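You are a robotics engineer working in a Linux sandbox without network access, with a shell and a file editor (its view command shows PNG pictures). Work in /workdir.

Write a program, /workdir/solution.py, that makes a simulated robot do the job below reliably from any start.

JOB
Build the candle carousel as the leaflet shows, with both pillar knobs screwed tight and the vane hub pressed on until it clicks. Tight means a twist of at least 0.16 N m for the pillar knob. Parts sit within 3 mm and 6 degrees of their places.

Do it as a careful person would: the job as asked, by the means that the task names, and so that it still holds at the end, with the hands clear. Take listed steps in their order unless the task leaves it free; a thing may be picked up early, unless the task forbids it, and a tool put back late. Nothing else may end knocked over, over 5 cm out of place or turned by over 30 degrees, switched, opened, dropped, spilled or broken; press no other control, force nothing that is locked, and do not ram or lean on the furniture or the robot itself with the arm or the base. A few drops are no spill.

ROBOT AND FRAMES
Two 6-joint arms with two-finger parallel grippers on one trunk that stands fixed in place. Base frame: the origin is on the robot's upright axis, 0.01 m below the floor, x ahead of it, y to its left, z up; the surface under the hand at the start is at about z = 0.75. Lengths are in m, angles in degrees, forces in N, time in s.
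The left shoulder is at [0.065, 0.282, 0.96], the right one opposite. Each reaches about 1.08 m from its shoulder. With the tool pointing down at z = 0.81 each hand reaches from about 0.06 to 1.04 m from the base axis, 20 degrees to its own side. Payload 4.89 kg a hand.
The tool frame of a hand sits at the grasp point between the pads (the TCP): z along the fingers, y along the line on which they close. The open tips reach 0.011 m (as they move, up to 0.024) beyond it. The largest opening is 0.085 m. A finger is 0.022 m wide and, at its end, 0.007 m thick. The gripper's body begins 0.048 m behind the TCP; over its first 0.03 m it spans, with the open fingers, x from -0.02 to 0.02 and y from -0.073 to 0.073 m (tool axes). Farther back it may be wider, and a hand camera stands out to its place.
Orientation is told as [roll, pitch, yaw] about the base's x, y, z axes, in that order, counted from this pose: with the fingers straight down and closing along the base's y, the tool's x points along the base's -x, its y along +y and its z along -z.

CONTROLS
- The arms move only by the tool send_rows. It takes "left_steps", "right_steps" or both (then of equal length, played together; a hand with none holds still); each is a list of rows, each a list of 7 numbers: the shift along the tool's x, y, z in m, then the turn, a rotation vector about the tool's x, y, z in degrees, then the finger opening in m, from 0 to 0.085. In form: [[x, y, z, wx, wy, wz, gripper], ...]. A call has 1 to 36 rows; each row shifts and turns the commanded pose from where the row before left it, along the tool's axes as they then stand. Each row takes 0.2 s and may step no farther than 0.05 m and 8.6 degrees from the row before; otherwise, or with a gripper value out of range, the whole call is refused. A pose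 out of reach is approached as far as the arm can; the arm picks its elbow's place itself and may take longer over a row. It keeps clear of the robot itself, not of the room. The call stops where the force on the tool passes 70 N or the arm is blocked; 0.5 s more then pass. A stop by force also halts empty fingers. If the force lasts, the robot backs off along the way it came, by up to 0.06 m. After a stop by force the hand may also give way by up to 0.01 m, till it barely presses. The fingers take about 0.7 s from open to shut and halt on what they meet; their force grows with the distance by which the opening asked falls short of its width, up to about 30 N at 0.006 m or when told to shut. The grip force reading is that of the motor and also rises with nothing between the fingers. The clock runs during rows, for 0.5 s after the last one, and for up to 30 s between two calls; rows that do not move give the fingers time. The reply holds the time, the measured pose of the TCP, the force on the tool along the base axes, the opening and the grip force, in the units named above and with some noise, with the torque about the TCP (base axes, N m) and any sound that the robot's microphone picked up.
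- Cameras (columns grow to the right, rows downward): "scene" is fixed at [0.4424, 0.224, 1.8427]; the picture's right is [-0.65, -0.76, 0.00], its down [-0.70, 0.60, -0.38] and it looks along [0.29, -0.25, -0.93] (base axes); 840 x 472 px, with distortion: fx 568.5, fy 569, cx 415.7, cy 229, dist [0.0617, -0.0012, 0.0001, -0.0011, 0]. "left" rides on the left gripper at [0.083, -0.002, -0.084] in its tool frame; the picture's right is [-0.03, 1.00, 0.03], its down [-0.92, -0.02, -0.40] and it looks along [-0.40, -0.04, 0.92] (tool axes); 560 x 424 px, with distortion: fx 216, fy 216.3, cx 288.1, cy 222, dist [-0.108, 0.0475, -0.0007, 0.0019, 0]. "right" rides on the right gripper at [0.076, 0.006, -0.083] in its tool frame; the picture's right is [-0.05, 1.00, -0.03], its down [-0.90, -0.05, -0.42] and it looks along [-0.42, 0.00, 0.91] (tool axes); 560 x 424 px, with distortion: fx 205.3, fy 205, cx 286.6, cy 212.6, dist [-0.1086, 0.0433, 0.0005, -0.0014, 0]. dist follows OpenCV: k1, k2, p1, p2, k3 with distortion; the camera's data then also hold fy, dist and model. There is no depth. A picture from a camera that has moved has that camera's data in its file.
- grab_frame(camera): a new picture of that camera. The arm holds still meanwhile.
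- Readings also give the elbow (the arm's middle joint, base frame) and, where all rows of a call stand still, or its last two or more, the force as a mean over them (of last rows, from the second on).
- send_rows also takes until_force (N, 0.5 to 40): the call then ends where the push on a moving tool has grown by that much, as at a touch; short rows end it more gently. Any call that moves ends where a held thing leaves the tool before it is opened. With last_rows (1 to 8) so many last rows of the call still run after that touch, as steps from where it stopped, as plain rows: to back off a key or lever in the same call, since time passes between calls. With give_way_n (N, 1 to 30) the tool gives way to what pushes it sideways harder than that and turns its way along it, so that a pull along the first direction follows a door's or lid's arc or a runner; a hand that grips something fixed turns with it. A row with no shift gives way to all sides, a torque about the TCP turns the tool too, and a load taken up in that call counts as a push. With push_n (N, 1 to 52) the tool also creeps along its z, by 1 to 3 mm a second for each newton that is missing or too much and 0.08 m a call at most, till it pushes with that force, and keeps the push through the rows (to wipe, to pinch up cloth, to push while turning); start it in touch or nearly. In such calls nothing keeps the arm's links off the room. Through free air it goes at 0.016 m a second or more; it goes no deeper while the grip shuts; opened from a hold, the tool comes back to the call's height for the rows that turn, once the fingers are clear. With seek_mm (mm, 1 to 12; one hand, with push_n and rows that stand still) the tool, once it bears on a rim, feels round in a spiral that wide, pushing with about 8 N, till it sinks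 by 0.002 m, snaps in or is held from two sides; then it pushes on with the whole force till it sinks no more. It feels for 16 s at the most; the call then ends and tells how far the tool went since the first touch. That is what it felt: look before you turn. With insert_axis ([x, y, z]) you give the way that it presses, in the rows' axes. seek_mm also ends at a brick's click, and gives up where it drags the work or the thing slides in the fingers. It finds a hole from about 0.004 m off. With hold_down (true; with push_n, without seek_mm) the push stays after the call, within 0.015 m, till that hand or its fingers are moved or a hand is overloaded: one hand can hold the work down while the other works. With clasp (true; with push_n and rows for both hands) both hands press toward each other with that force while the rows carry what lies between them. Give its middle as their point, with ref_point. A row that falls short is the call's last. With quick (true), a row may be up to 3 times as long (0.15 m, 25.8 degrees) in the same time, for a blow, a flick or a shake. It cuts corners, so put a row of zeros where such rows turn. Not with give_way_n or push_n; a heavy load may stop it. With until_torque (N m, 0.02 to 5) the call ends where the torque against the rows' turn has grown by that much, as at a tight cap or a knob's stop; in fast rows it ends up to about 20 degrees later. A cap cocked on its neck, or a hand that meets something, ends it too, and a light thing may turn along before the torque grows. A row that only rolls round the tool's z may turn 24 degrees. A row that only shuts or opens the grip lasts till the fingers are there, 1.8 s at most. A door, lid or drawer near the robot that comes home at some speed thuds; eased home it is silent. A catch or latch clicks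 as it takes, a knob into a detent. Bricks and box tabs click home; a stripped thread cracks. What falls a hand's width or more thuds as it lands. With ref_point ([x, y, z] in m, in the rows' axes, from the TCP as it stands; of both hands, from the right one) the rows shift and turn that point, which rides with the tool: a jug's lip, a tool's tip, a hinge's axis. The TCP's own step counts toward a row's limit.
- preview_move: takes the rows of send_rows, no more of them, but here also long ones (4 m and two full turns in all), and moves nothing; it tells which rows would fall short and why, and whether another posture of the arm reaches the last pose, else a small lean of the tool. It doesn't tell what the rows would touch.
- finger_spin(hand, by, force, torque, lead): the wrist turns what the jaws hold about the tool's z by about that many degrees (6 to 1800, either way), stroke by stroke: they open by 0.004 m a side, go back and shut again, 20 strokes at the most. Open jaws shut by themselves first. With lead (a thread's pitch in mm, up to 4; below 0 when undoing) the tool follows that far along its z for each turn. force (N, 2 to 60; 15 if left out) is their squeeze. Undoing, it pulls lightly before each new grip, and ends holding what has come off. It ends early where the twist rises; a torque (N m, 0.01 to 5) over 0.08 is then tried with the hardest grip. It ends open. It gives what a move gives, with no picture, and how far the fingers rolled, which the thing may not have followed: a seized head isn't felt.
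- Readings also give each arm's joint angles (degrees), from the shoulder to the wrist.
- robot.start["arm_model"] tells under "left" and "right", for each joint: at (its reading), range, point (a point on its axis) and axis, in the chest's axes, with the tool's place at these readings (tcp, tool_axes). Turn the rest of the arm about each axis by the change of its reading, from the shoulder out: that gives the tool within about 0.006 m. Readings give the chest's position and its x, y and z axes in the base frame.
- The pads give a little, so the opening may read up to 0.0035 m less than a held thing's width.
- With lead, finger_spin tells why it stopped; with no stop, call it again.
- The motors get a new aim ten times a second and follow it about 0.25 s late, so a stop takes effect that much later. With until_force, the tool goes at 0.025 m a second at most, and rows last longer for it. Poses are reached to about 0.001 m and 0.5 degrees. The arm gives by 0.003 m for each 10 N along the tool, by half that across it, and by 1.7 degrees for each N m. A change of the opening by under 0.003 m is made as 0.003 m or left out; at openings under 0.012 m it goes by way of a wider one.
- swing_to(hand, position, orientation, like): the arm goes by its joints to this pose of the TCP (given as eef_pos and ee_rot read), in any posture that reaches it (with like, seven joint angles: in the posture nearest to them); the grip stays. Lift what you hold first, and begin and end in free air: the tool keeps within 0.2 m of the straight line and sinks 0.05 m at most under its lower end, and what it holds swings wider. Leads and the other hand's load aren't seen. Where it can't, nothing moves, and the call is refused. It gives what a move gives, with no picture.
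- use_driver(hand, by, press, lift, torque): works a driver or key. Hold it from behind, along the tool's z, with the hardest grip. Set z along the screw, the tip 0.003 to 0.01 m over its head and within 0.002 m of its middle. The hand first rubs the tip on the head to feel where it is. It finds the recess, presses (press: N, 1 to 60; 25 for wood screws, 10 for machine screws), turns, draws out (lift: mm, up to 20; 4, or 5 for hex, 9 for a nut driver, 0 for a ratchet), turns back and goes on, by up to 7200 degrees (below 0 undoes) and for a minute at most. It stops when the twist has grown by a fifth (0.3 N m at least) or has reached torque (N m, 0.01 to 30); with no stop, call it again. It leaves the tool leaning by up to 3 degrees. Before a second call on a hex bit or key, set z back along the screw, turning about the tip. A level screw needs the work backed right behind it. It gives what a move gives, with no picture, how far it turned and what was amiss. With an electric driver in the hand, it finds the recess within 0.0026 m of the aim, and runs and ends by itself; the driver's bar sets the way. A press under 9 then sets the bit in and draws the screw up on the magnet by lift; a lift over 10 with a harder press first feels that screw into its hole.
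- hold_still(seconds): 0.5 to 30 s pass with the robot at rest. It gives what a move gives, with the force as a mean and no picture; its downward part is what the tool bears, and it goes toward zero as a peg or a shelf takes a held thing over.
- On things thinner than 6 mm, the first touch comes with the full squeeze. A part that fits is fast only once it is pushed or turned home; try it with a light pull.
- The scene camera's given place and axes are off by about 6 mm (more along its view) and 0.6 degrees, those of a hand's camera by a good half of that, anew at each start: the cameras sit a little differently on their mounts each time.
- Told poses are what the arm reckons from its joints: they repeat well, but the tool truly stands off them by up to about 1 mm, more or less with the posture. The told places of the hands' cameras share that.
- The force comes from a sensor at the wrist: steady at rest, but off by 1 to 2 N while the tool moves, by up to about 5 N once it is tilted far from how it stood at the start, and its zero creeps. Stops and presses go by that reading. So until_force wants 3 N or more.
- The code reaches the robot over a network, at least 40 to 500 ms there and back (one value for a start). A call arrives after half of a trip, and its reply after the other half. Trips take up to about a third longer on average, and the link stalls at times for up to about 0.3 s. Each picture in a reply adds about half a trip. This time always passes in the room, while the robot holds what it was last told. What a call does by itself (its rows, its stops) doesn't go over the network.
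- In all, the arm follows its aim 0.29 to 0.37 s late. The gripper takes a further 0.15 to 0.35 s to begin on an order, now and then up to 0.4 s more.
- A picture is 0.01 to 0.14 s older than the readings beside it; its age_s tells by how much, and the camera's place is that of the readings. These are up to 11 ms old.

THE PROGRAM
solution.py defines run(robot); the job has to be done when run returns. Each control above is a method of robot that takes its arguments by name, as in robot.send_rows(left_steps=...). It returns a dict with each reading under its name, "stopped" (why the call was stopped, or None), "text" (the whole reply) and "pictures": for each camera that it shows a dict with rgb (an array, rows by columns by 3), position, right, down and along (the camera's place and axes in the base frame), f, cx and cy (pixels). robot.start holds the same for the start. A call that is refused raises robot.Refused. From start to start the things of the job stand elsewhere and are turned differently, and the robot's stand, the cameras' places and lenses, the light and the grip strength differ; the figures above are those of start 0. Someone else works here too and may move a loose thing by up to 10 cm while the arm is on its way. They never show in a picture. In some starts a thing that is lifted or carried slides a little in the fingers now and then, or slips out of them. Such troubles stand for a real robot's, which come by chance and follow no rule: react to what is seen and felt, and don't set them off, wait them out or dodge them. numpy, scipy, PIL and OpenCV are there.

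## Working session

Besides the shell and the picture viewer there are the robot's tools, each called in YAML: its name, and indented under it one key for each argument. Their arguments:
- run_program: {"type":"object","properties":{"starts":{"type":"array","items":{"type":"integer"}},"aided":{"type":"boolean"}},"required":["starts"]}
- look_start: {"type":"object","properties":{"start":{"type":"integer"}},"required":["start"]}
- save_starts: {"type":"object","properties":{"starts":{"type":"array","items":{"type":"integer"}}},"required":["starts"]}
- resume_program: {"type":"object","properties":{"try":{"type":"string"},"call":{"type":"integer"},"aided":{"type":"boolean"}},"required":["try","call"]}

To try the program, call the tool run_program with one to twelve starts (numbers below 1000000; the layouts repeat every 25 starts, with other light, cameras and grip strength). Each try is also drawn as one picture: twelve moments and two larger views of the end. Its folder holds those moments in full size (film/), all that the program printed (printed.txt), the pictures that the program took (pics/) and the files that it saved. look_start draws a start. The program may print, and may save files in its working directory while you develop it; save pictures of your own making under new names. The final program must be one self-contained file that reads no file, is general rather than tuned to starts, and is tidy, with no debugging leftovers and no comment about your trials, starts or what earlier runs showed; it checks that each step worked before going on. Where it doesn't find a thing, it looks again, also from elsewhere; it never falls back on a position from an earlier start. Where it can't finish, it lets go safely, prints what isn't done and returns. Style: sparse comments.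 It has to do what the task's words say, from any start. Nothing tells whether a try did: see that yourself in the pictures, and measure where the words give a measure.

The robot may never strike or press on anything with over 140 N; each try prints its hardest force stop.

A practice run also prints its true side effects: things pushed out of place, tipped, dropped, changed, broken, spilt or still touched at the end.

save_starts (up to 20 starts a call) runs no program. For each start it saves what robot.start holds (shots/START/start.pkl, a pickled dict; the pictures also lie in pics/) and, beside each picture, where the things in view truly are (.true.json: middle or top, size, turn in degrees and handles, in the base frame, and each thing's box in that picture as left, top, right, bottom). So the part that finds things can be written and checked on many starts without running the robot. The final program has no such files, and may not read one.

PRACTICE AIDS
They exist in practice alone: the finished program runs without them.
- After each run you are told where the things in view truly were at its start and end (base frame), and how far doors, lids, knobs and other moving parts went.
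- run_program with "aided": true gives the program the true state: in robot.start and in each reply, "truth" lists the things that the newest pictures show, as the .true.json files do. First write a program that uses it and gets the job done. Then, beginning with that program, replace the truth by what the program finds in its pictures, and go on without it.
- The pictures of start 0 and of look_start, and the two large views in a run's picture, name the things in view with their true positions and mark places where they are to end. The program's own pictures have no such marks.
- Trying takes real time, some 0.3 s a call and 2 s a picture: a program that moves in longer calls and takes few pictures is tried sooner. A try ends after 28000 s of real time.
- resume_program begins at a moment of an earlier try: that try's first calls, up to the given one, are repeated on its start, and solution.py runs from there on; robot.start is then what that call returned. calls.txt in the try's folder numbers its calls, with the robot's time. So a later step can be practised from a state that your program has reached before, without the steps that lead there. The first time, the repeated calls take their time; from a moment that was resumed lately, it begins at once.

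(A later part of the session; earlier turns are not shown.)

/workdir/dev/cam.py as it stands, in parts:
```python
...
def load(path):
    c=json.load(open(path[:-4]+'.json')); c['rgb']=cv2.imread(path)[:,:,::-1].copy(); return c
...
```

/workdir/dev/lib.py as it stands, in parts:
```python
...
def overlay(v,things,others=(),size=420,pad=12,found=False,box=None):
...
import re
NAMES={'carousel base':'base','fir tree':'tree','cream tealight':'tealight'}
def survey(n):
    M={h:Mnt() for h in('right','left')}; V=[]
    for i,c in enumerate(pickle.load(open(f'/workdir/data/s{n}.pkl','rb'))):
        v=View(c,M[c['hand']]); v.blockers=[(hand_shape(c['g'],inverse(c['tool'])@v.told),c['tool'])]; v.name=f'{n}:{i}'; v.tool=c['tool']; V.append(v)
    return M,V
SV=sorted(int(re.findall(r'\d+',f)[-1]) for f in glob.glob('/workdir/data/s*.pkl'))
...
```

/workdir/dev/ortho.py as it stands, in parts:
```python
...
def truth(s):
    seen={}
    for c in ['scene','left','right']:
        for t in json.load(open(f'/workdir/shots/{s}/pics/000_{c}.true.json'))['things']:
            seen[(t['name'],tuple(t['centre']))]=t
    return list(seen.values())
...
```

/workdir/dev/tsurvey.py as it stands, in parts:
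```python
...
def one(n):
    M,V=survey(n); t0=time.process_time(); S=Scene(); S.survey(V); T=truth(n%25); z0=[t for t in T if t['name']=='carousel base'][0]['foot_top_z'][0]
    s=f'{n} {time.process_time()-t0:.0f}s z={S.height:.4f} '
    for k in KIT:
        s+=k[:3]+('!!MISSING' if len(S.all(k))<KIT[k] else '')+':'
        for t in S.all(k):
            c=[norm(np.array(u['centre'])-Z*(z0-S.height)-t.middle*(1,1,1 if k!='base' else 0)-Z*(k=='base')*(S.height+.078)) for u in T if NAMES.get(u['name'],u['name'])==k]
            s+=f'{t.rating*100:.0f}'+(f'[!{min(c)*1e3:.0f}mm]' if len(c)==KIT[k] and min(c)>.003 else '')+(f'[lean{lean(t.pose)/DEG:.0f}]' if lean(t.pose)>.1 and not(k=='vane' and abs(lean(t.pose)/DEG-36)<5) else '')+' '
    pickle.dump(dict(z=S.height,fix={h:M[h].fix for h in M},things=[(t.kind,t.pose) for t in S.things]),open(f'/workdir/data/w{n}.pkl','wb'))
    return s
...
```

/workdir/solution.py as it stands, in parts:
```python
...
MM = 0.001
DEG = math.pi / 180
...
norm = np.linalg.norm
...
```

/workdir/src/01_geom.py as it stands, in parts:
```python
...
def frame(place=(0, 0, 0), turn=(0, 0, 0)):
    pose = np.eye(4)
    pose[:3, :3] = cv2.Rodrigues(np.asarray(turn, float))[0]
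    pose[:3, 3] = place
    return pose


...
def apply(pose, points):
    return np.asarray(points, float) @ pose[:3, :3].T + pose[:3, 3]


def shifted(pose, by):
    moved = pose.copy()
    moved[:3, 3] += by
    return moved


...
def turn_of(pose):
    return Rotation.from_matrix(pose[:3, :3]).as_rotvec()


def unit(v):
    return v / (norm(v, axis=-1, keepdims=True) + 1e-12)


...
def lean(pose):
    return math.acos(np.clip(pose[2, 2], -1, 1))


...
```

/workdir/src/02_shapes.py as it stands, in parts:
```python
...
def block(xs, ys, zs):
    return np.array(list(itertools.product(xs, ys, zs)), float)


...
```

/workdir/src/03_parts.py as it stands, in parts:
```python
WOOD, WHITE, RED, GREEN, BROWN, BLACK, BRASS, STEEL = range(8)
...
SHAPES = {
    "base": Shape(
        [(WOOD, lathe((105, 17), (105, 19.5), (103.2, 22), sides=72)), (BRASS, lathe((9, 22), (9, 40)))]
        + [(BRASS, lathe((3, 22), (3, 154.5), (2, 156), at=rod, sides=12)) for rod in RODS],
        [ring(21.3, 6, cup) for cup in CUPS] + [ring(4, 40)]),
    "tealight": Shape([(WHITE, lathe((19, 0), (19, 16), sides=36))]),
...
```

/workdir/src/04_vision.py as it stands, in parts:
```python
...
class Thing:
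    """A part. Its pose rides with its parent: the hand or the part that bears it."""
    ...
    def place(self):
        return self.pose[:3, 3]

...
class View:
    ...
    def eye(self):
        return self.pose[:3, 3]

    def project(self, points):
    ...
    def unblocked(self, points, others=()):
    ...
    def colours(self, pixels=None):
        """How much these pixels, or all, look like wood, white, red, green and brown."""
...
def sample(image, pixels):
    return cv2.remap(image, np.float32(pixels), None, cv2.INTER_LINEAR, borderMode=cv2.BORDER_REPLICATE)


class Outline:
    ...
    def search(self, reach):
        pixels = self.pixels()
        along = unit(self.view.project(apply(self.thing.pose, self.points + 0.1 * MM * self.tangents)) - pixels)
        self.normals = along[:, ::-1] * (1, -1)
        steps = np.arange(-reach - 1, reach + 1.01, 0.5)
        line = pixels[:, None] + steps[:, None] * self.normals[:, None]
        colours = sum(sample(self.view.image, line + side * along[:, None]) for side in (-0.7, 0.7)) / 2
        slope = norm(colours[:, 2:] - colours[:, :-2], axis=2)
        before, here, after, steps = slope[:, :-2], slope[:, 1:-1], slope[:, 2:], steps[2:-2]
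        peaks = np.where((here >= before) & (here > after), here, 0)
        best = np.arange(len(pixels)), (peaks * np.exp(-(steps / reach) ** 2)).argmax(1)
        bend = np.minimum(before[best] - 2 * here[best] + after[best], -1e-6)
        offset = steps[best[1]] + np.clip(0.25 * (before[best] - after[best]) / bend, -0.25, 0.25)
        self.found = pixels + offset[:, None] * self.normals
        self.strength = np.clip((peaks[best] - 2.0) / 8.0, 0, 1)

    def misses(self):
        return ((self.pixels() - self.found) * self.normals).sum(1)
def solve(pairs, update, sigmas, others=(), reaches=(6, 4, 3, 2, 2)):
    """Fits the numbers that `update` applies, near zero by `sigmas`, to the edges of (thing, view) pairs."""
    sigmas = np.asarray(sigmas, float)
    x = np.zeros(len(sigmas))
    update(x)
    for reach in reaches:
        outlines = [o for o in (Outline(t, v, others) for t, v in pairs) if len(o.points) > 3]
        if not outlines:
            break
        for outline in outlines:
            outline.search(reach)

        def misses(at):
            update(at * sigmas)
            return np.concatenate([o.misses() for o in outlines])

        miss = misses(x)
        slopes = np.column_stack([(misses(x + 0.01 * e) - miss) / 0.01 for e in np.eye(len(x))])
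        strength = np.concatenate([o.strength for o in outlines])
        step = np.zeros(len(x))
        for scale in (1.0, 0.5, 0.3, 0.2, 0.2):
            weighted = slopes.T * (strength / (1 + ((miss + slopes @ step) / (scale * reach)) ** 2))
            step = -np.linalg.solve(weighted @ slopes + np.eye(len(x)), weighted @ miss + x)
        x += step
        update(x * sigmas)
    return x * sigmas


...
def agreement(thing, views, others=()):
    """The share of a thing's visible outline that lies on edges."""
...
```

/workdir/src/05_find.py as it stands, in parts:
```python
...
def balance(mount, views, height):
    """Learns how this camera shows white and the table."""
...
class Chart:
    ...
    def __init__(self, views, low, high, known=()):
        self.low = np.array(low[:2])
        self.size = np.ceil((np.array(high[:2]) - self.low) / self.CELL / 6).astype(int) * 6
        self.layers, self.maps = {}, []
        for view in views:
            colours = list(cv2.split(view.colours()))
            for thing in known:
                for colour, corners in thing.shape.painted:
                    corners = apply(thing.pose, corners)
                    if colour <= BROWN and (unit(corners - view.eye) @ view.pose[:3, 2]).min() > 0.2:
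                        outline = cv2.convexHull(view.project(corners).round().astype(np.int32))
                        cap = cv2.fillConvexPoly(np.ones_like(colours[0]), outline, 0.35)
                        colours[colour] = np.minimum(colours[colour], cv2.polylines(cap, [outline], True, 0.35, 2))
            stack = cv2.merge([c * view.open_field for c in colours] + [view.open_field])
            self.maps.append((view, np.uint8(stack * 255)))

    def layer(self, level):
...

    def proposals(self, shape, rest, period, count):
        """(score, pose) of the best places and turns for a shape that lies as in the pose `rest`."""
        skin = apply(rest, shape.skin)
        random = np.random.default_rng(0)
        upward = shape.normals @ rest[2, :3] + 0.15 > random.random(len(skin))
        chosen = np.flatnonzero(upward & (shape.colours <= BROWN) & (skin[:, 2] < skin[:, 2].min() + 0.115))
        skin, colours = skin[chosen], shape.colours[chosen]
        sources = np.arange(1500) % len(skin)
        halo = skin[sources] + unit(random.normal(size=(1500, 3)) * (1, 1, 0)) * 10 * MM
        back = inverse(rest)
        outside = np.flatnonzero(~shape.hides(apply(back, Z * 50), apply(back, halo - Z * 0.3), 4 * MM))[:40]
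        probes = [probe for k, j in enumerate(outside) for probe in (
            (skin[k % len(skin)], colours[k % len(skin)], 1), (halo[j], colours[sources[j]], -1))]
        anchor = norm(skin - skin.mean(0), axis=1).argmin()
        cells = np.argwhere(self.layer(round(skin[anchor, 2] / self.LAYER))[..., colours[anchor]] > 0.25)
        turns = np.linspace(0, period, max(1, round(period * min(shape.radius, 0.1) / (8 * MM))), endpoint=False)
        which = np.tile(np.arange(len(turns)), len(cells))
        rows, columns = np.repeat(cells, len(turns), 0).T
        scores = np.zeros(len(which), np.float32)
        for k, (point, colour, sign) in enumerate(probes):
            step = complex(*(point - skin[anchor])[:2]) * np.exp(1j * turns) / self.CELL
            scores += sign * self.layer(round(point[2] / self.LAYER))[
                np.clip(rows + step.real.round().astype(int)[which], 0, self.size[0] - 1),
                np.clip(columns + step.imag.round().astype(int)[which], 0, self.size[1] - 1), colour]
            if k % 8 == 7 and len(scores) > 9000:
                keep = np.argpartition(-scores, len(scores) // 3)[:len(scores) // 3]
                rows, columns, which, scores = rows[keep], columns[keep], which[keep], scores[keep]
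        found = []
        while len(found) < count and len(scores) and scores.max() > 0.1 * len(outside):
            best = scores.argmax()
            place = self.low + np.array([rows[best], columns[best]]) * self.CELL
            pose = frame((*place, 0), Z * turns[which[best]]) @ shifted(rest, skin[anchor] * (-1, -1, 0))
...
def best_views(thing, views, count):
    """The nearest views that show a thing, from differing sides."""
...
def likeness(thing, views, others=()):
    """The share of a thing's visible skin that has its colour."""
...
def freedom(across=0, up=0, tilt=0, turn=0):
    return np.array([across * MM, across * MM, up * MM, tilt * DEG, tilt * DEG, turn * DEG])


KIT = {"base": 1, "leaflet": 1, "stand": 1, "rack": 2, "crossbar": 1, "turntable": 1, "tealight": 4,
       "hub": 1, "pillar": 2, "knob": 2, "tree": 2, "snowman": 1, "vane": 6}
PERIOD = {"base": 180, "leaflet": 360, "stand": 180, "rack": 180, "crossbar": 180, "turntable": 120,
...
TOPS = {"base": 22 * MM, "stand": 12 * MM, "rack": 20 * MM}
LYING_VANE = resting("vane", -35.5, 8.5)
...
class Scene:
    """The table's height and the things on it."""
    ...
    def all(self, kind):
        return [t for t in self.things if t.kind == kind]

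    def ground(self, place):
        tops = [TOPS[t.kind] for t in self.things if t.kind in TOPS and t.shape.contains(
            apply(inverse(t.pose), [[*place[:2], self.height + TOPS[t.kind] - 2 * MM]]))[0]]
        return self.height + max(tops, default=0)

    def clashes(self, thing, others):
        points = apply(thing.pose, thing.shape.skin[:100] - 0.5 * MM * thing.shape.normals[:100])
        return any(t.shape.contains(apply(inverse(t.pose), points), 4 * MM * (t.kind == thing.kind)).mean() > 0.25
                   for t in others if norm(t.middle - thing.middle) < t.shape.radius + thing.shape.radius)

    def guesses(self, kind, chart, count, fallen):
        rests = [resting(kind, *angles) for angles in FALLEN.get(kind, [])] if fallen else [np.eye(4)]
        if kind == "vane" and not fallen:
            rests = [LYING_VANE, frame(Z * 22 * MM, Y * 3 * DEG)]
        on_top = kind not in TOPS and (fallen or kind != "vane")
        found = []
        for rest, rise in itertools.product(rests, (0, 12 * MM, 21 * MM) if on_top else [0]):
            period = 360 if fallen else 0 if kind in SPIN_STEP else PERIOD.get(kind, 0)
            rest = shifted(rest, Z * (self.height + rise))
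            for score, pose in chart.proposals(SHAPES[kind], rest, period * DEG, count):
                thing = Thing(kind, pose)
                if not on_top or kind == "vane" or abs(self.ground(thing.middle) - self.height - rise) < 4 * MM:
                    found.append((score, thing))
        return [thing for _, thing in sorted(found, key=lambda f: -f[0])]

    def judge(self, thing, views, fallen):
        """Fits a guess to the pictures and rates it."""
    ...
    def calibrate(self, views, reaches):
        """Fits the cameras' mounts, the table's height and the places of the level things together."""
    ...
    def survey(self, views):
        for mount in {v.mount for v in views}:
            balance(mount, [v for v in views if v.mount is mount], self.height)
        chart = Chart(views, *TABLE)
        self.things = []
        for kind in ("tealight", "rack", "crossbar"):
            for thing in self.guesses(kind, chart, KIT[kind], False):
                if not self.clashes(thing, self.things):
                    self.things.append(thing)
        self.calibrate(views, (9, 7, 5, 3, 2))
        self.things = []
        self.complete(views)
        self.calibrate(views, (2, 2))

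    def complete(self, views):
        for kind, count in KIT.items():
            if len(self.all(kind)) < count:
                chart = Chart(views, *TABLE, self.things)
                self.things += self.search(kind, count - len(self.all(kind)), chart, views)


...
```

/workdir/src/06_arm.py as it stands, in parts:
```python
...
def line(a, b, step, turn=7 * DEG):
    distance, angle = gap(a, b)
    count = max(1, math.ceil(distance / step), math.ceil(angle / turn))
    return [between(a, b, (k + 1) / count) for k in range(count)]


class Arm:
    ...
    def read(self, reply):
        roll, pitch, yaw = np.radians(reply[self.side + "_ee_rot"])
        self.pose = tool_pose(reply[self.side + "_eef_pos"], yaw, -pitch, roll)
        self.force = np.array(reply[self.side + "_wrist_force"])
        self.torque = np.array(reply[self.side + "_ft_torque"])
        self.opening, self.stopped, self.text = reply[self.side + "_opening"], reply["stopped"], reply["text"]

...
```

View /workdir/tmp/a.png

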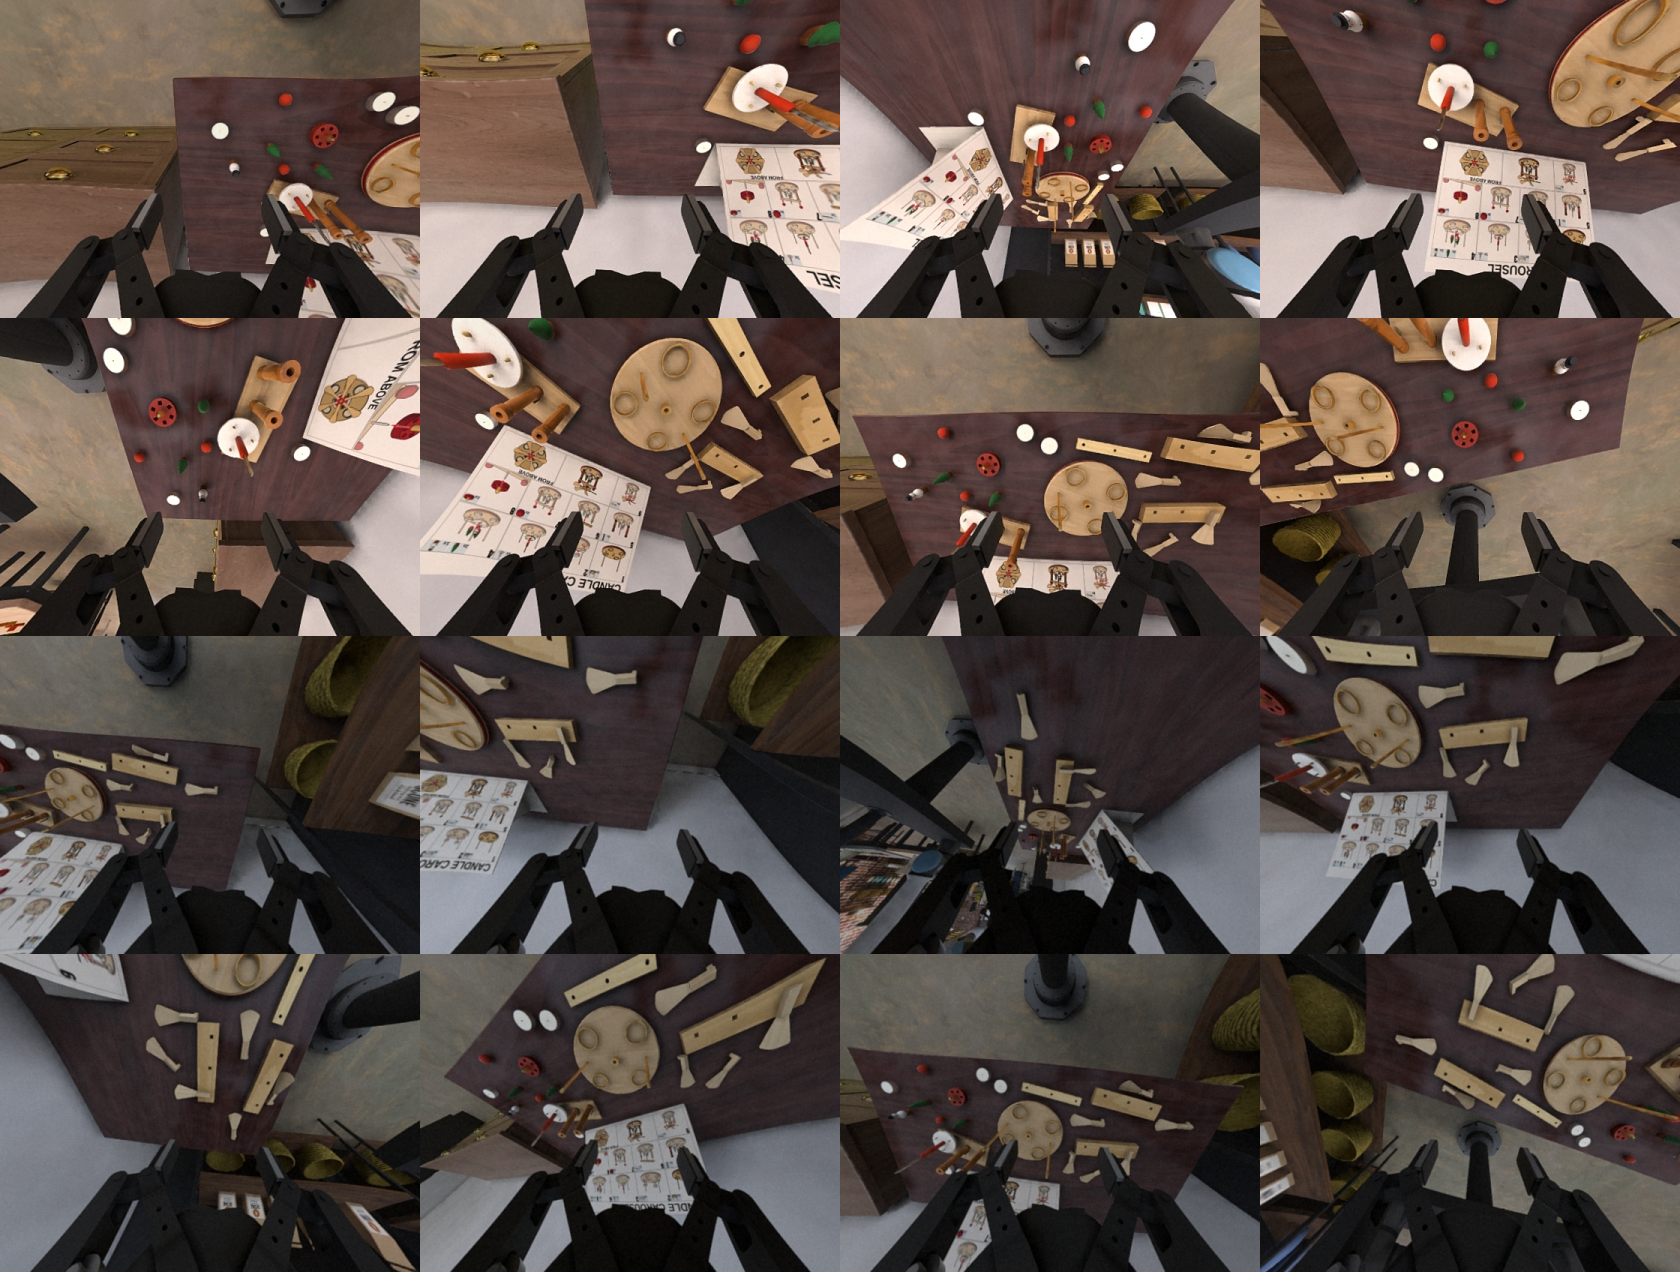

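```bash
cd /workdir/dev; python3 - <<'E'
import re
p='/workdir/src/05_find.py'; s=open(p).read()
s=s.replace('''KIT = {"base": 1, "leaflet": 1, "stand": 1, "rack": 2, "crossbar": 1, "turntable": 1, "tealight": 4,
       "hub": 1, "pillar": 2, "knob": 2, "tree": 2, "snowman": 1, "vane": 6}''','''KIT = {"base": 1, "leaflet": 1, "turntable": 1, "pillar": 2, "rack": 2, "stand": 1, "crossbar": 1,
       "tealight": 4, "hub": 1, "knob": 2, "tree": 2, "snowman": 1, "vane": 6}''')
s=s.replace('''        if kind == "vane" and not fallen:
            rests = [LYING_VANE, frame(Z * 22 * MM, Y * 3 * DEG)]
        on_top = kind not in TOPS and (fallen or kind != "vane")
        found = []
''','''        on_top = kind not in TOPS and kind != "leaflet" and (fallen or kind != "vane")
        found = []
        if kind == "vane" and not fallen:
            rests = [LYING_VANE]
            for rack, y, turn in itertools.product(self.all("rack"), (-72, 0, 72), range(0, 360, 90)):
                pose = rack.pose @ frame(np.array([-9, y, 20.5]) * MM, Z * turn * DEG) @ frame(turn=Y * 3 * DEG)
                found.append((chart.score(SHAPES[kind], pose) - 0.1, Thing(kind, pose)))
''')
s=s.replace('''                if not on_top or kind == "vane" or abs(self.ground(thing.middle) - self.height - rise) < 4 * MM:
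''','''                borne = abs(self.ground(thing.middle) - self.height - rise) < 4 * MM
                if borne or not on_top or kind == "vane" or not self.all("stand"):
''')
s=s.replace('''    def proposals(self''','''    def score(self, shape, pose):
        points = apply(pose, shape.skin[:40])
        cells = np.clip((points[:, :2] - self.low) / self.CELL, 0, self.size - 1).round().astype(int)
        return np.mean([self.layer(round(z / self.LAYER))[row, column, colour]
                        for (row, column), z, colour in zip(cells, points[:, 2], shape.colours)])

    def proposals(self''')
open(p,'w').write(s)
E
python3 tsurvey.py 100
```

```text
100 25s z=0.7417 bas:73 lea:71 tur:68 pil:45[!10mm] 45 rac:57 51 sta:75 cro:79 tea:75 73 69 65 hub:83 kno:83 83 tre:63 61 sno:55 van:81 77 74 71[lean73] 66[!3mm] 58[!3mm] 
         3358435 function calls in 25.519 seconds

   Ordered by: cumulative time
   List reduced from 314 to 73 due to restriction <'src'>
   List reduced from 73 to 12 due to restriction <12>

   ncalls  tottime  percall  cumtime  percall filename:lineno(function)
        1    0.002    0.002   25.334   25.334 /workdir/src/05_find.py:235(survey)
        1    0.001    0.001   22.547   22.547 /workdir/src/05_find.py:249(complete)
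       13    0.001    0.000   21.239    1.634 /workdir/src/05_find.py:201(search)
       18    0.005    0.000   18.771    1.043 /workdir/src/05_find.py:168(guesses)
       75    5.499    0.073   18.302    0.244 /workdir/src/05_find.py:54(proposals)
     7007    2.274    0.000   11.766    0.002 /workdir/src/05_find.py:36(layer)
     8322    0.018    0.000    8.492    0.001 /workdir/src/04_vision.py:114(sample)
       76    0.089    0.001    3.747    0.049 /workdir/src/04_vision.py:152(solve)
       71    0.001    0.000    3.693    0.052 /workdir/src/05_find.py:187(judge)
       74    0.001    0.000    2.693    0.036 /workdir/src/04_vision.py:180(refine)
    44391    1.268    0.000    2.070    0.000 /workdir/src/04_vision.py:55(project)
     2939    0.044    0.000    2.055    0.001 /workdir/src/04_vision.py:121(__init__)
```

```bash
cd /workdir/dev; python3 - <<'E'
import re
p='/workdir/src/05_find.py'; s=open(p).read()
a=s.index('            stack = cv2.merge'); b=s.index('    def proposals')
s=s[:a]+'''            self.maps.append((view, [c * view.open_field for c in colours] + [view.open_field]))

    def layer(self, z, colour):
        key = round(z / self.LAYER), colour
        if key not in self.layers:
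            xs, ys = (a + np.arange(2.5, n, 6) * self.CELL for a, n in zip(self.low, self.size))
            total = np.zeros((2, *self.size), np.float32)
            for view, images in self.maps:
                rows, columns = (np.flatnonzero(abs(a - b) < 0.5) for a, b in zip((xs, ys), view.eye))
                if len(rows) and len(columns):
                    grid = np.dstack(np.meshgrid(xs[rows], ys[columns], key[0] * self.LAYER, indexing="ij"))
                    pixels, weights = (cv2.resize(np.float32(a), None, fx=6, fy=6)
                                       for a in (view.project(grid), norm(grid - view.eye, axis=2) ** -3))
                    window = total[:, 6 * rows[0]:6 * rows[-1] + 6, 6 * columns[0]:6 * columns[-1] + 6]
                    window[0] += sample(images[colour], pixels) * weights
                    window[1] += sample(images[-1], pixels) * weights
            self.layers[key] = total[0] / (total[1] + 0.1)
        return self.layers[key]

    def score(self, shape, pose):
        points = apply(pose, shape.skin[:40])
        cells = np.clip((points[:, :2] - self.low) / self.CELL, 0, self.size - 1).round().astype(int)
        return np.mean([self.layer(z, colour)[row, column]
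                        for (row, column), z, colour in zip(cells, points[:, 2], shape.colours)])

'''+s[b:]
s=s.replace('self.layer(round(skin[anchor, 2] / self.LAYER))[..., colours[anchor]]','self.layer(skin[anchor, 2], colours[anchor])')
s=s.replace('self.layer(round(point[2] / self.LAYER))[','self.layer(point[2], colour)[').replace(', 0, self.size[1] - 1), colour]',', 0, self.size[1] - 1)]')
s=s.replace('''        self.complete(views)
        self.calibrate(views, (2, 2))
''','''        self.complete(views)
        for thing in self.all("turntable") + self.all("pillar"):
            self.settle(thing)
            self.judge(thing, views, lean(thing.pose) > DEG)
        self.calibrate(views, (2, 2))
''')
s=s.replace('''    def clashes(''','''    def settle(self, thing):
        if lean(thing.pose) < DEG:
            thing.pose = shifted(thing.pose, Z * (self.ground(thing.place) - thing.place[2]))

    def clashes(''')
open(p,'w').write(s)
E
python3 tsurvey.py 100; python3 tsurvey.py
```

```text
100 17s z=0.7416 bas:73 lea!!MISSING:tur:68 pil:45 48 rac:57 51 sta:75 cro:79 tea:75 73 69 65 hub:83 kno:83 83 tre:63 61 sno:55 van:81 77 74 71[lean73] 66[!3mm] 58[!3mm] 
         3806306 function calls in 16.819 seconds

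   Ordered by: cumulative time
   List reduced from 318 to 77 due to restriction <'src'>
   List reduced from 77 to 12 due to restriction <12>

   ncalls  tottime  percall  cumtime  percall filename:lineno(function)
        1    0.000    0.000   16.630   16.630 /workdir/src/05_find.py:243(survey)
        1    0.001    0.001   13.907   13.907 /workdir/src/05_find.py:260(complete)
       13    0.001    0.000   12.717    0.978 /workdir/src/05_find.py:209(search)
       19    0.005    0.000    9.843    0.518 /workdir/src/05_find.py:176(guesses)
       75    4.849    0.065    9.661    0.129 /workdir/src/05_find.py:58(proposals)
       77    0.001    0.000    4.061    0.053 /workdir/src/05_find.py:195(judge)
       83    0.093    0.001    3.896    0.047 /workdir/src/04_vision.py:152(solve)
     7007    0.301    0.000    3.598    0.001 /workdir/src/05_find.py:35(layer)
       81    0.001    0.000    2.891    0.036 /workdir/src/04_vision.py:180(refine)
    11863    0.018    0.000    2.646    0.000 /workdir/src/04_vision.py:114(sample)
     3195    0.048    0.000    2.241    0.001 /workdir/src/04_vision.py:121(__init__)
    46276    1.190    0.000    1.894    0.000 /workdir/src/04_vision.py:55(project)


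100 16s z=0.7416 bas:73 lea!!MISSING:tur:68 pil:45 48 rac:57 51 sta:75 cro:79 tea:75 73 69 65 hub:83 kno:83 83 tre:63 61 sno:55 van:81 77 74 71[lean73] 66[!3mm] 58[!3mm] 
101 11s z=0.7390 bas:71 lea!!MISSING:tur:65 pil:59 51 rac!!MISSING:44 sta:53 cro:76 tea:69 66 65 62 hub:70 kno:79 76 tre:56 54 sno:48 van:79 79 77 76 74 73 
104 13s z=0.7443 bas:77 lea:76 tur:65 pil:47 42 rac:68 58 sta:56 cro:82 tea:68 66 66 66 hub:74 kno:75 74 tre:56 56 sno:49 van:85 84 84 82 82 78 
105 12s z=0.7348 bas:77 lea:65 tur:72 pil:49 41 rac:65 64 sta:70 cro:81 tea:80 76 71 70 hub:82 kno:87 78 tre:64 54 sno:53 van:86 84 84 83 83 81[lean55] 
107 12s z=0.7397 bas:72 lea:50 tur:74 pil:45 50 rac:53 50 sta:74 cro:81 tea:71 65 65 63 hub:71 kno:73 71 tre:53 48[!3mm] sno!!MISSING:van:83 81 81 79 71 69 
108 13s z=0.7436 bas:67 lea:62 tur:61 pil!!MISSING:51 rac:50 48 sta:69 cro:79 tea:61 60 59 58 hub:66 kno:60 58 tre:56 46 sno:43 van:71 71 71 69 69 67 
111 19s z=0.7443 bas:65 lea:72 tur:74[!4mm] pil!!MISSING:41 rac:61 53 sta:62 cro:68 tea:71 68 66 56 hub:72 kno:71 67 tre:46 39 sno!!MISSING:van!!MISSING:81 81 80 75[!5mm] 73 
112 11s z=0.7487 bas:73 lea:76 tur:77 pil:56 53 rac:60 54 sta:74 cro:85 tea:74 73 72 69 hub:85 kno:85 72 tre:62 59 sno!!MISSING:van:87[!3mm] 84 84 83 82 82[lean75] 
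114 13s z=0.7463 bas:53 lea:56 tur:63[!7mm] pil!!MISSING:38[!4mm] rac:57 53 sta:62 cro:59 tea:55 54 51 42 hub:73 kno:67[lean174] 51 tre:42[!3mm] 38[!4mm] sno:33[!4mm] van:79[!3mm] 78[!4mm] 77[!4mm] 76[!4mm] 76[!3mm] 76[!4mm] 
118 13s z=0.7338 bas:79 lea:66 tur:67 pil:38 34 rac:63 60 sta:64 cro:82 tea:77 71 71 68 hub:81 kno:78 71 tre:61 55 sno!!MISSING:van:87 85 85 83 81 80 
120 11s z=0.7300 bas:74 lea:43 tur:70 pil!!MISSING:43 rac:70 55 sta:68 cro:75 tea:72 72 71 69 hub:83 kno:84 77 tre:52 51 sno:38 van:88 87 86 85 82 81 
123 19s z=0.7432 bas:71 lea!!MISSING:tur:73[!4mm] pil:30 35 rac:56 44 sta:68 cro:72 tea:67 65 63 60 hub:79 kno:77 70 tre:53 50 sno!!MISSING:van!!MISSING:73 72[!4mm] 71 68 63[lean7] 
```

```bash
cd /workdir/dev; cat >> lib.py <<'E'
def world(n):
    M,V=survey(n); w=pickle.load(open(f'/workdir/data/w{n}.pkl','rb')); S=Scene(); S.height=w['z']; S.things=[Thing(k,p) for k,p in w['things']]
    for h in M: M[h].fix=w['fix'][h]; balance(M[h],[v for v in V if v.mount is M[h]],S.height)
    return M,V,S
E
cat > t1.py <<'E'
exec(open('lib.py').read())
ims=[]
for n,k in((118,'pillar'),(120,'snowman'),(108,'rack'),(114,'tealight')):
    M,V,S=world(n); t=S.all(k)[0]; B=best_views(t,V,4)
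    print(n,k,agreement(t,B,S.things),likeness(t,B,S.things),[(M[h].fix[:3,3]*1e3,turn_of(M[h].fix)/DEG) for h in M])
    ims+=[overlay(v,[t],S.things,size=330) for v in B]
grid(ims,4)
E
python3 t1.py
```

```text
118 pillar 0.6866766914947272 0.26786152 [(array([ 1.8801,  3.4272, -5.8256]), array([-0.2175, -0.054 , -0.0777])), (array([ 3.7276, -0.7457,  4.5789]), array([ 0.2883, -0.1887, -0.0566]))]
120 snowman 0.612226055440472 0.34655055 [(array([ 3.16  ,  1.5058, -3.3859]), array([ 0.011 , -0.2099, -0.2876])), (array([ 0.4712,  0.8343, -2.7418]), array([-0.1357, -0.1194, -0.1244]))]
108 rack 0.5288745696583979 0.8739392 [(array([-1.2135,  1.7809,  0.5381]), array([-0.273 , -0.0279,  0.2059])), (array([1.1854, 1.2376, 3.371 ]), array([-0.2465, -0.249 ,  0.1842]))]
114 tealight 0.6308405279175252 0.791273 [(array([ 4.2981, -0.3035, -4.31  ]), array([-0.1029, -0.2777, -0.1028])), (array([-4.6727,  1.9281, -8.265 ]), array([-0.3082,  0.3947,  0.0318]))]
```

View /workdir/tmp/a.png

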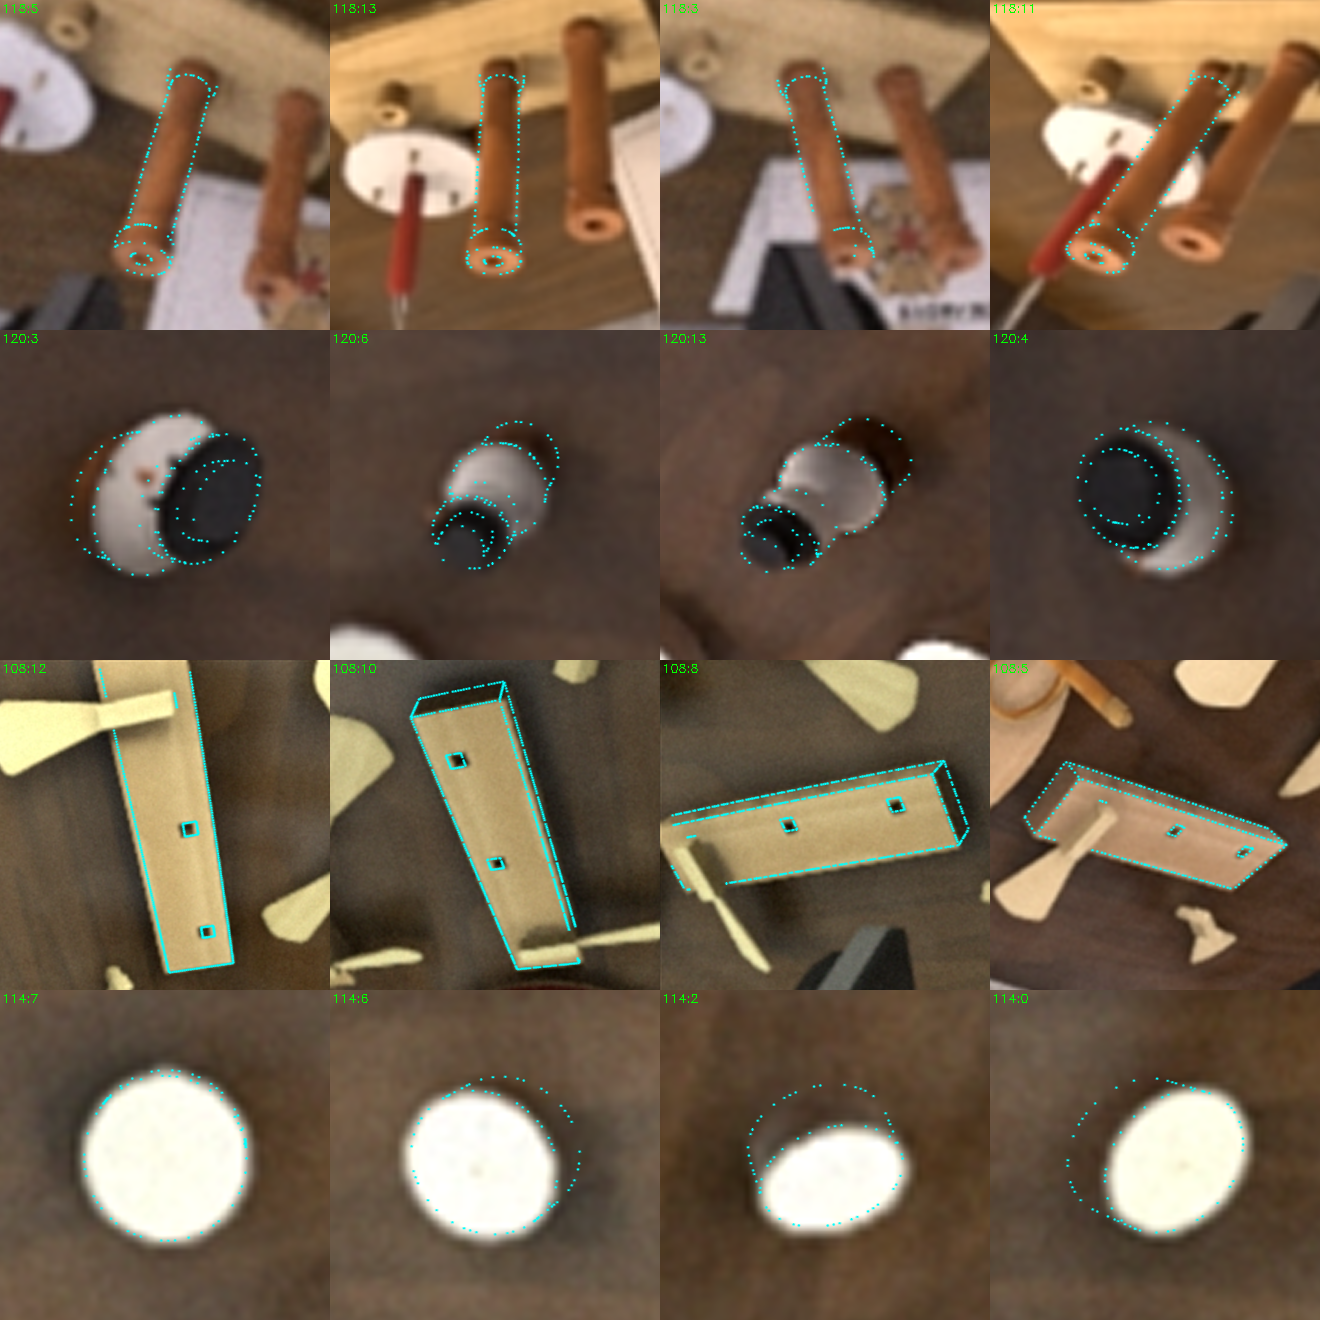

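save_starts:
  starts: [100,101,104,105,107,108,111,112,114,118,120,123]

```text
shots/100: start.pkl, pics/000_scene.true.json, pics/000_right.true.json, pics/000_left.true.json
shots/101: start.pkl, pics/000_scene.true.json, pics/000_right.true.json, pics/000_left.true.json
shots/104: start.pkl, pics/000_scene.true.json, pics/000_right.true.json, pics/000_left.true.json
shots/105: start.pkl, pics/000_scene.true.json, pics/000_right.true.json, pics/000_left.true.json
shots/107: start.pkl, pics/000_scene.true.json, pics/000_right.true.json, pics/000_left.true.json
shots/108: start.pkl, pics/000_scene.true.json, pics/000_right.true.json, pics/000_left.true.json
shots/111: start.pkl, pics/000_scene.true.json, pics/000_right.true.json, pics/000_left.true.json
shots/112: start.pkl, pics/000_scene.true.json, pics/000_right.true.json, pics/000_left.true.json
shots/114: start.pkl, pics/000_scene.true.json, pics/000_right.true.json, pics/000_left.true.json
shots/118: start.pkl, pics/000_scene.true.json, pics/000_right.true.json, pics/000_left.true.json
shots/120: start.pkl, pics/000_scene.true.json, pics/000_right.true.json, pics/000_left.true.json
shots/123: start.pkl, pics/000_scene.true.json, pics/000_right.true.json, pics/000_left.true.json
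```

```bash
cd /workdir/dev; python3 - <<'E'
p='/workdir/src/04_vision.py'; s=open(p).read()
s=s.replace('''        self.strength = np.clip((peaks[best] - 2.0) / 8.0, 0, 1)
''','''        self.strength = np.clip((peaks[best] - 2.0) / 8.0, 0, 1)
        self.contrast = (colours[:, 3:-1, 0] - colours[:, 1:-3, 0])[best] / 60
''')
s=s.replace('''        step = np.zeros(len(x))
        for scale''','''        # Bright things look larger than they are, by an amount of each camera's own.
        glare = [np.concatenate([0.4 * o.contrast * (o.view.mount is mount) for o in outlines])
                 for mount in {o.view.mount for o in outlines}]
        slopes, known = np.column_stack([slopes, *glare]), np.pad(x, (0, len(glare)))
        step = np.zeros(len(known))
        for scale''')
s=s.replace('''np.eye(len(x)), weighted @ miss + x)
        x += step''','''np.eye(len(known)), weighted @ miss + known)
        x += step[:len(x)]''')
open(p,'w').write(s)
E
cat > t2.py <<'E'
exec(open('lib.py').read())
def errs(S,n):
    T=truth(n); z0=[t for t in T if t['name']=='carousel base'][0]['foot_top_z'][0]; e=[]
    for u in T:
        k=NAMES.get(u['name'],u['name'])
        if k in('tealight','base','crossbar') and S.all(k):
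            d=min((t.place[:2]-u['centre'][:2] for t in S.all(k)),key=norm); e.append(d)
    e=np.array(e)*1e3
    return f'dz {(S.height-z0)*1e3:5.1f} mean {e.mean(0).round(1)} rms {np.sqrt((e**2).sum(1).mean()):.1f}'
def cal(self, views, reaches,foc=0,kinds=("base", "tealight", "rack", "crossbar", "hub"),far=.5):
        things = [t for t in self.things if t.kind in kinds and lean(t.pose) < DEG]
        mounts = list(dict.fromkeys(v.mount for v in views))
        fixes, poses, height = [m.fix for m in mounts], [t.pose for t in things], self.height
        F=[v.focal for v in views]
        def update(x):
            self.height = height + x[12]
            for v,f in zip(views,F): v.focal=f*(1+x[13+mounts.index(v.mount)])
            for mount, fix, change in zip(mounts, fixes, x[:12].reshape(2, 6)):
                mount.fix = fix @ frame(change[:3], change[3:])
            for thing, pose, (dx, dy, turn) in zip(things, poses, x[15:].reshape(-1, 3)):
                thing.pose = shifted(pose @ frame(turn=Z * turn), (dx, dy, x[12]))
        pairs = [(t, v) for t in things for v in views if norm(v.eye - t.middle) < far]
        return solve(pairs, update, [*freedom(4, 6, 0.5, 0.5)] * 2 + [0.01,foc+1e-7,foc+1e-7] + [0.005, 0.005, 0.03] * len(things), self.things, reaches)[13:15]
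def one(n):
    M,V,S=world(n); s=f'{n} {errs(S,n)} | '
    cal(S,V,(3,2,2,2)); s+=errs(S,n)+f' {M["right"].fix[2,3]*1e3:.1f} {M["left"].fix[2,3]*1e3:.1f} | '
    f=cal(S,V,(3,2,2,2),.01); s+=errs(S,n)+f' {M["right"].fix[2,3]*1e3:.1f} {M["left"].fix[2,3]*1e3:.1f} {f*100}'
    return s
import multiprocessing as mp
for s in mp.get_context('fork').Pool(2).imap(one,SV): print(s)
E
python3 t2.py
```

```text
100 dz   0.6 mean [-0.6 -0.4] rms 0.8 | dz   0.6 mean [-0.6 -0.4] rms 0.9 -5.4 -6.3 | dz   0.3 mean [-0.6 -0.4] rms 0.8 -5.1 -8.4 [-0.0746  0.7879]
101 dz  -0.0 mean [ 0.6 -0.5] rms 0.9 | dz  -0.2 mean [ 0.7 -0.5] rms 0.9 1.9 2.3 | dz  -0.4 mean [ 0.7 -0.5] rms 0.9 1.4 1.8 [0.2421 0.1824]
104 dz   0.3 mean [-0.7 -0.6] rms 0.9 | dz   0.1 mean [-0.7 -0.5] rms 0.9 5.4 2.4 | dz  -0.2 mean [-0.7 -0.5] rms 0.9 5.2 2.0 [0.1439 0.2353]
105 dz   0.8 mean [0.  0.4] rms 0.6 | dz   0.7 mean [0.  0.4] rms 0.6 1.0 1.5 | dz   0.6 mean [-0.   0.4] rms 0.6 0.7 1.2 [0.1336 0.1486]
107 dz   1.7 mean [0.3 1.3] rms 1.5 | dz   1.7 mean [0.3 1.3] rms 1.4 2.0 -3.6 | dz   1.2 mean [0.3 1.4] rms 1.5 2.4 -6.3 [-0.0233  0.9577]
108 dz   0.6 mean [-0.6  0.2] rms 0.9 | dz   0.2 mean [-0.6  0.1] rms 0.9 0.8 3.6 | dz   0.1 mean [-0.6  0.1] rms 0.9 0.9 3.1 [-0.0213  0.1427]
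111 dz   0.3 mean [0.3 0.3] rms 0.6 | dz   0.1 mean [0.2 0.2] rms 0.5 -8.1 2.9 | dz  -0.1 mean [0.2 0.3] rms 0.5 -7.8 1.9 [-0.1228  0.4252]
112 dz   2.7 mean [ 0.5 -0.6] rms 0.9 | dz   2.7 mean [ 0.5 -0.6] rms 0.9 -6.7 2.5 | dz   2.3 mean [ 0.5 -0.6] rms 0.9 -6.5 0.1 [0.0276 0.9934]
114 dz  -1.7 mean [-0.8 -1.4] rms 1.7 | dz  -2.4 mean [-0.7 -1.6] rms 1.8 -3.9 -7.7 | dz  -2.5 mean [-0.7 -1.6] rms 1.9 -4.1 -7.9 [0.0742 0.1229]
118 dz   0.8 mean [ 1.2 -0. ] rms 1.3 | dz   0.7 mean [ 1.2 -0.1] rms 1.3 -5.8 4.6 | dz   0.4 mean [ 1.2 -0.1] rms 1.3 -7.4 4.6 [0.5567 0.0391]
120 dz  -1.0 mean [1.  0.1] rms 1.2 | dz  -1.2 mean [1. 0.] rms 1.2 -3.3 -2.8 | dz  -1.2 mean [1.  0.1] rms 1.2 -3.0 -2.9 [-0.0946  0.042 ]
123 dz  -0.8 mean [-0.  -0.7] rms 0.8 | dz  -1.6 mean [-0.  -0.7] rms 0.8 -2.0 1.3 | dz  -1.5 mean [ 0.  -0.7] rms 0.8 -2.4 1.7 [ 0.1361 -0.1339]
```

```bash
cd /workdir/dev; cat > t1.py <<'E'
exec(open('lib.py').read())
ims=[];ims2=[]
COL={'table':(90,90,90),'pillar':(0,100,255),'snowman':(255,255,255),'tree':(0,255,0),'knob':(0,0,255),'rack':(0,255,255),'vane':(255,200,0),'hub':(255,0,255)}
for n in SV:
    M,V,S=world(n)
    for u in truth(n):
        k=NAMES.get(u['name'],u['name'])
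        if k in('snowman',) and not S.all(k): S.things.append(Thing(k,frame([*u['centre'][:2],S.height])))
    for h in M:
        im=np.zeros((200,400,3),np.uint8); VV=[v for v in V if v.mount is M[h]]
        def put(rgb,c):
            l=np.log((rgb+2.)/M[h].white); a=l[:,0]-l[:,1]; b=l[:,1]-l[:,2]; br=l[:,0]
            for x,y,z in zip(a,b,br):
                cv2.circle(im,(int(70+x*80),int(np.clip(150-y*120,0,199))),0,c); cv2.circle(im,(int(270+x*80),int(np.clip(20-z*70,0,199))),0,c)
        sp=block(np.arange(.62,1.,.02),np.arange(-.5,.5,.02),[S.height]); 
        for v in VV: put(sample(v.rgb,v.project(sp)[None])[0,v.unblocked(sp+Z*.002,S.things)],COL['table'])
        for t in S.things:
            if t.kind not in COL: continue
            sh=t.shape; ch=np.flatnonzero(sh.colours==dict(snowman=WHITE,tree=GREEN,hub=RED).get(t.kind,sh.colours[0]))[:100]; P=apply(t.pose,sh.skin[ch]); N=sh.normals[ch]@t.pose[:3,:3].T
            for v in best_views(t,VV,3):
                seen=((N*unit(v.eye-P)).sum(1)>.5)&v.unblocked(P+N*.002,S.things)
                put(sample(v.rgb,v.project(P)[None])[0,seen],COL[t.kind])
        cv2.line(im,(0,0),(0,199),(255,255,255)); cv2.line(im,(0,0),(399,0),(255,255,255))
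        for x in(0,.5,1): cv2.line(im,(int(70+80*x),190),(int(70+80*x),199),(255,255,255)); cv2.line(im,(int(270+80*x),190),(int(270+80*x),199),(255,255,255))
        cv2.putText(im,f'{n}{h[0]}',(3,12),0,.4,(255,255,255)); ims.append(im)
grid(ims,4)
E
python3 t1.py
```

```text
(no output)
```

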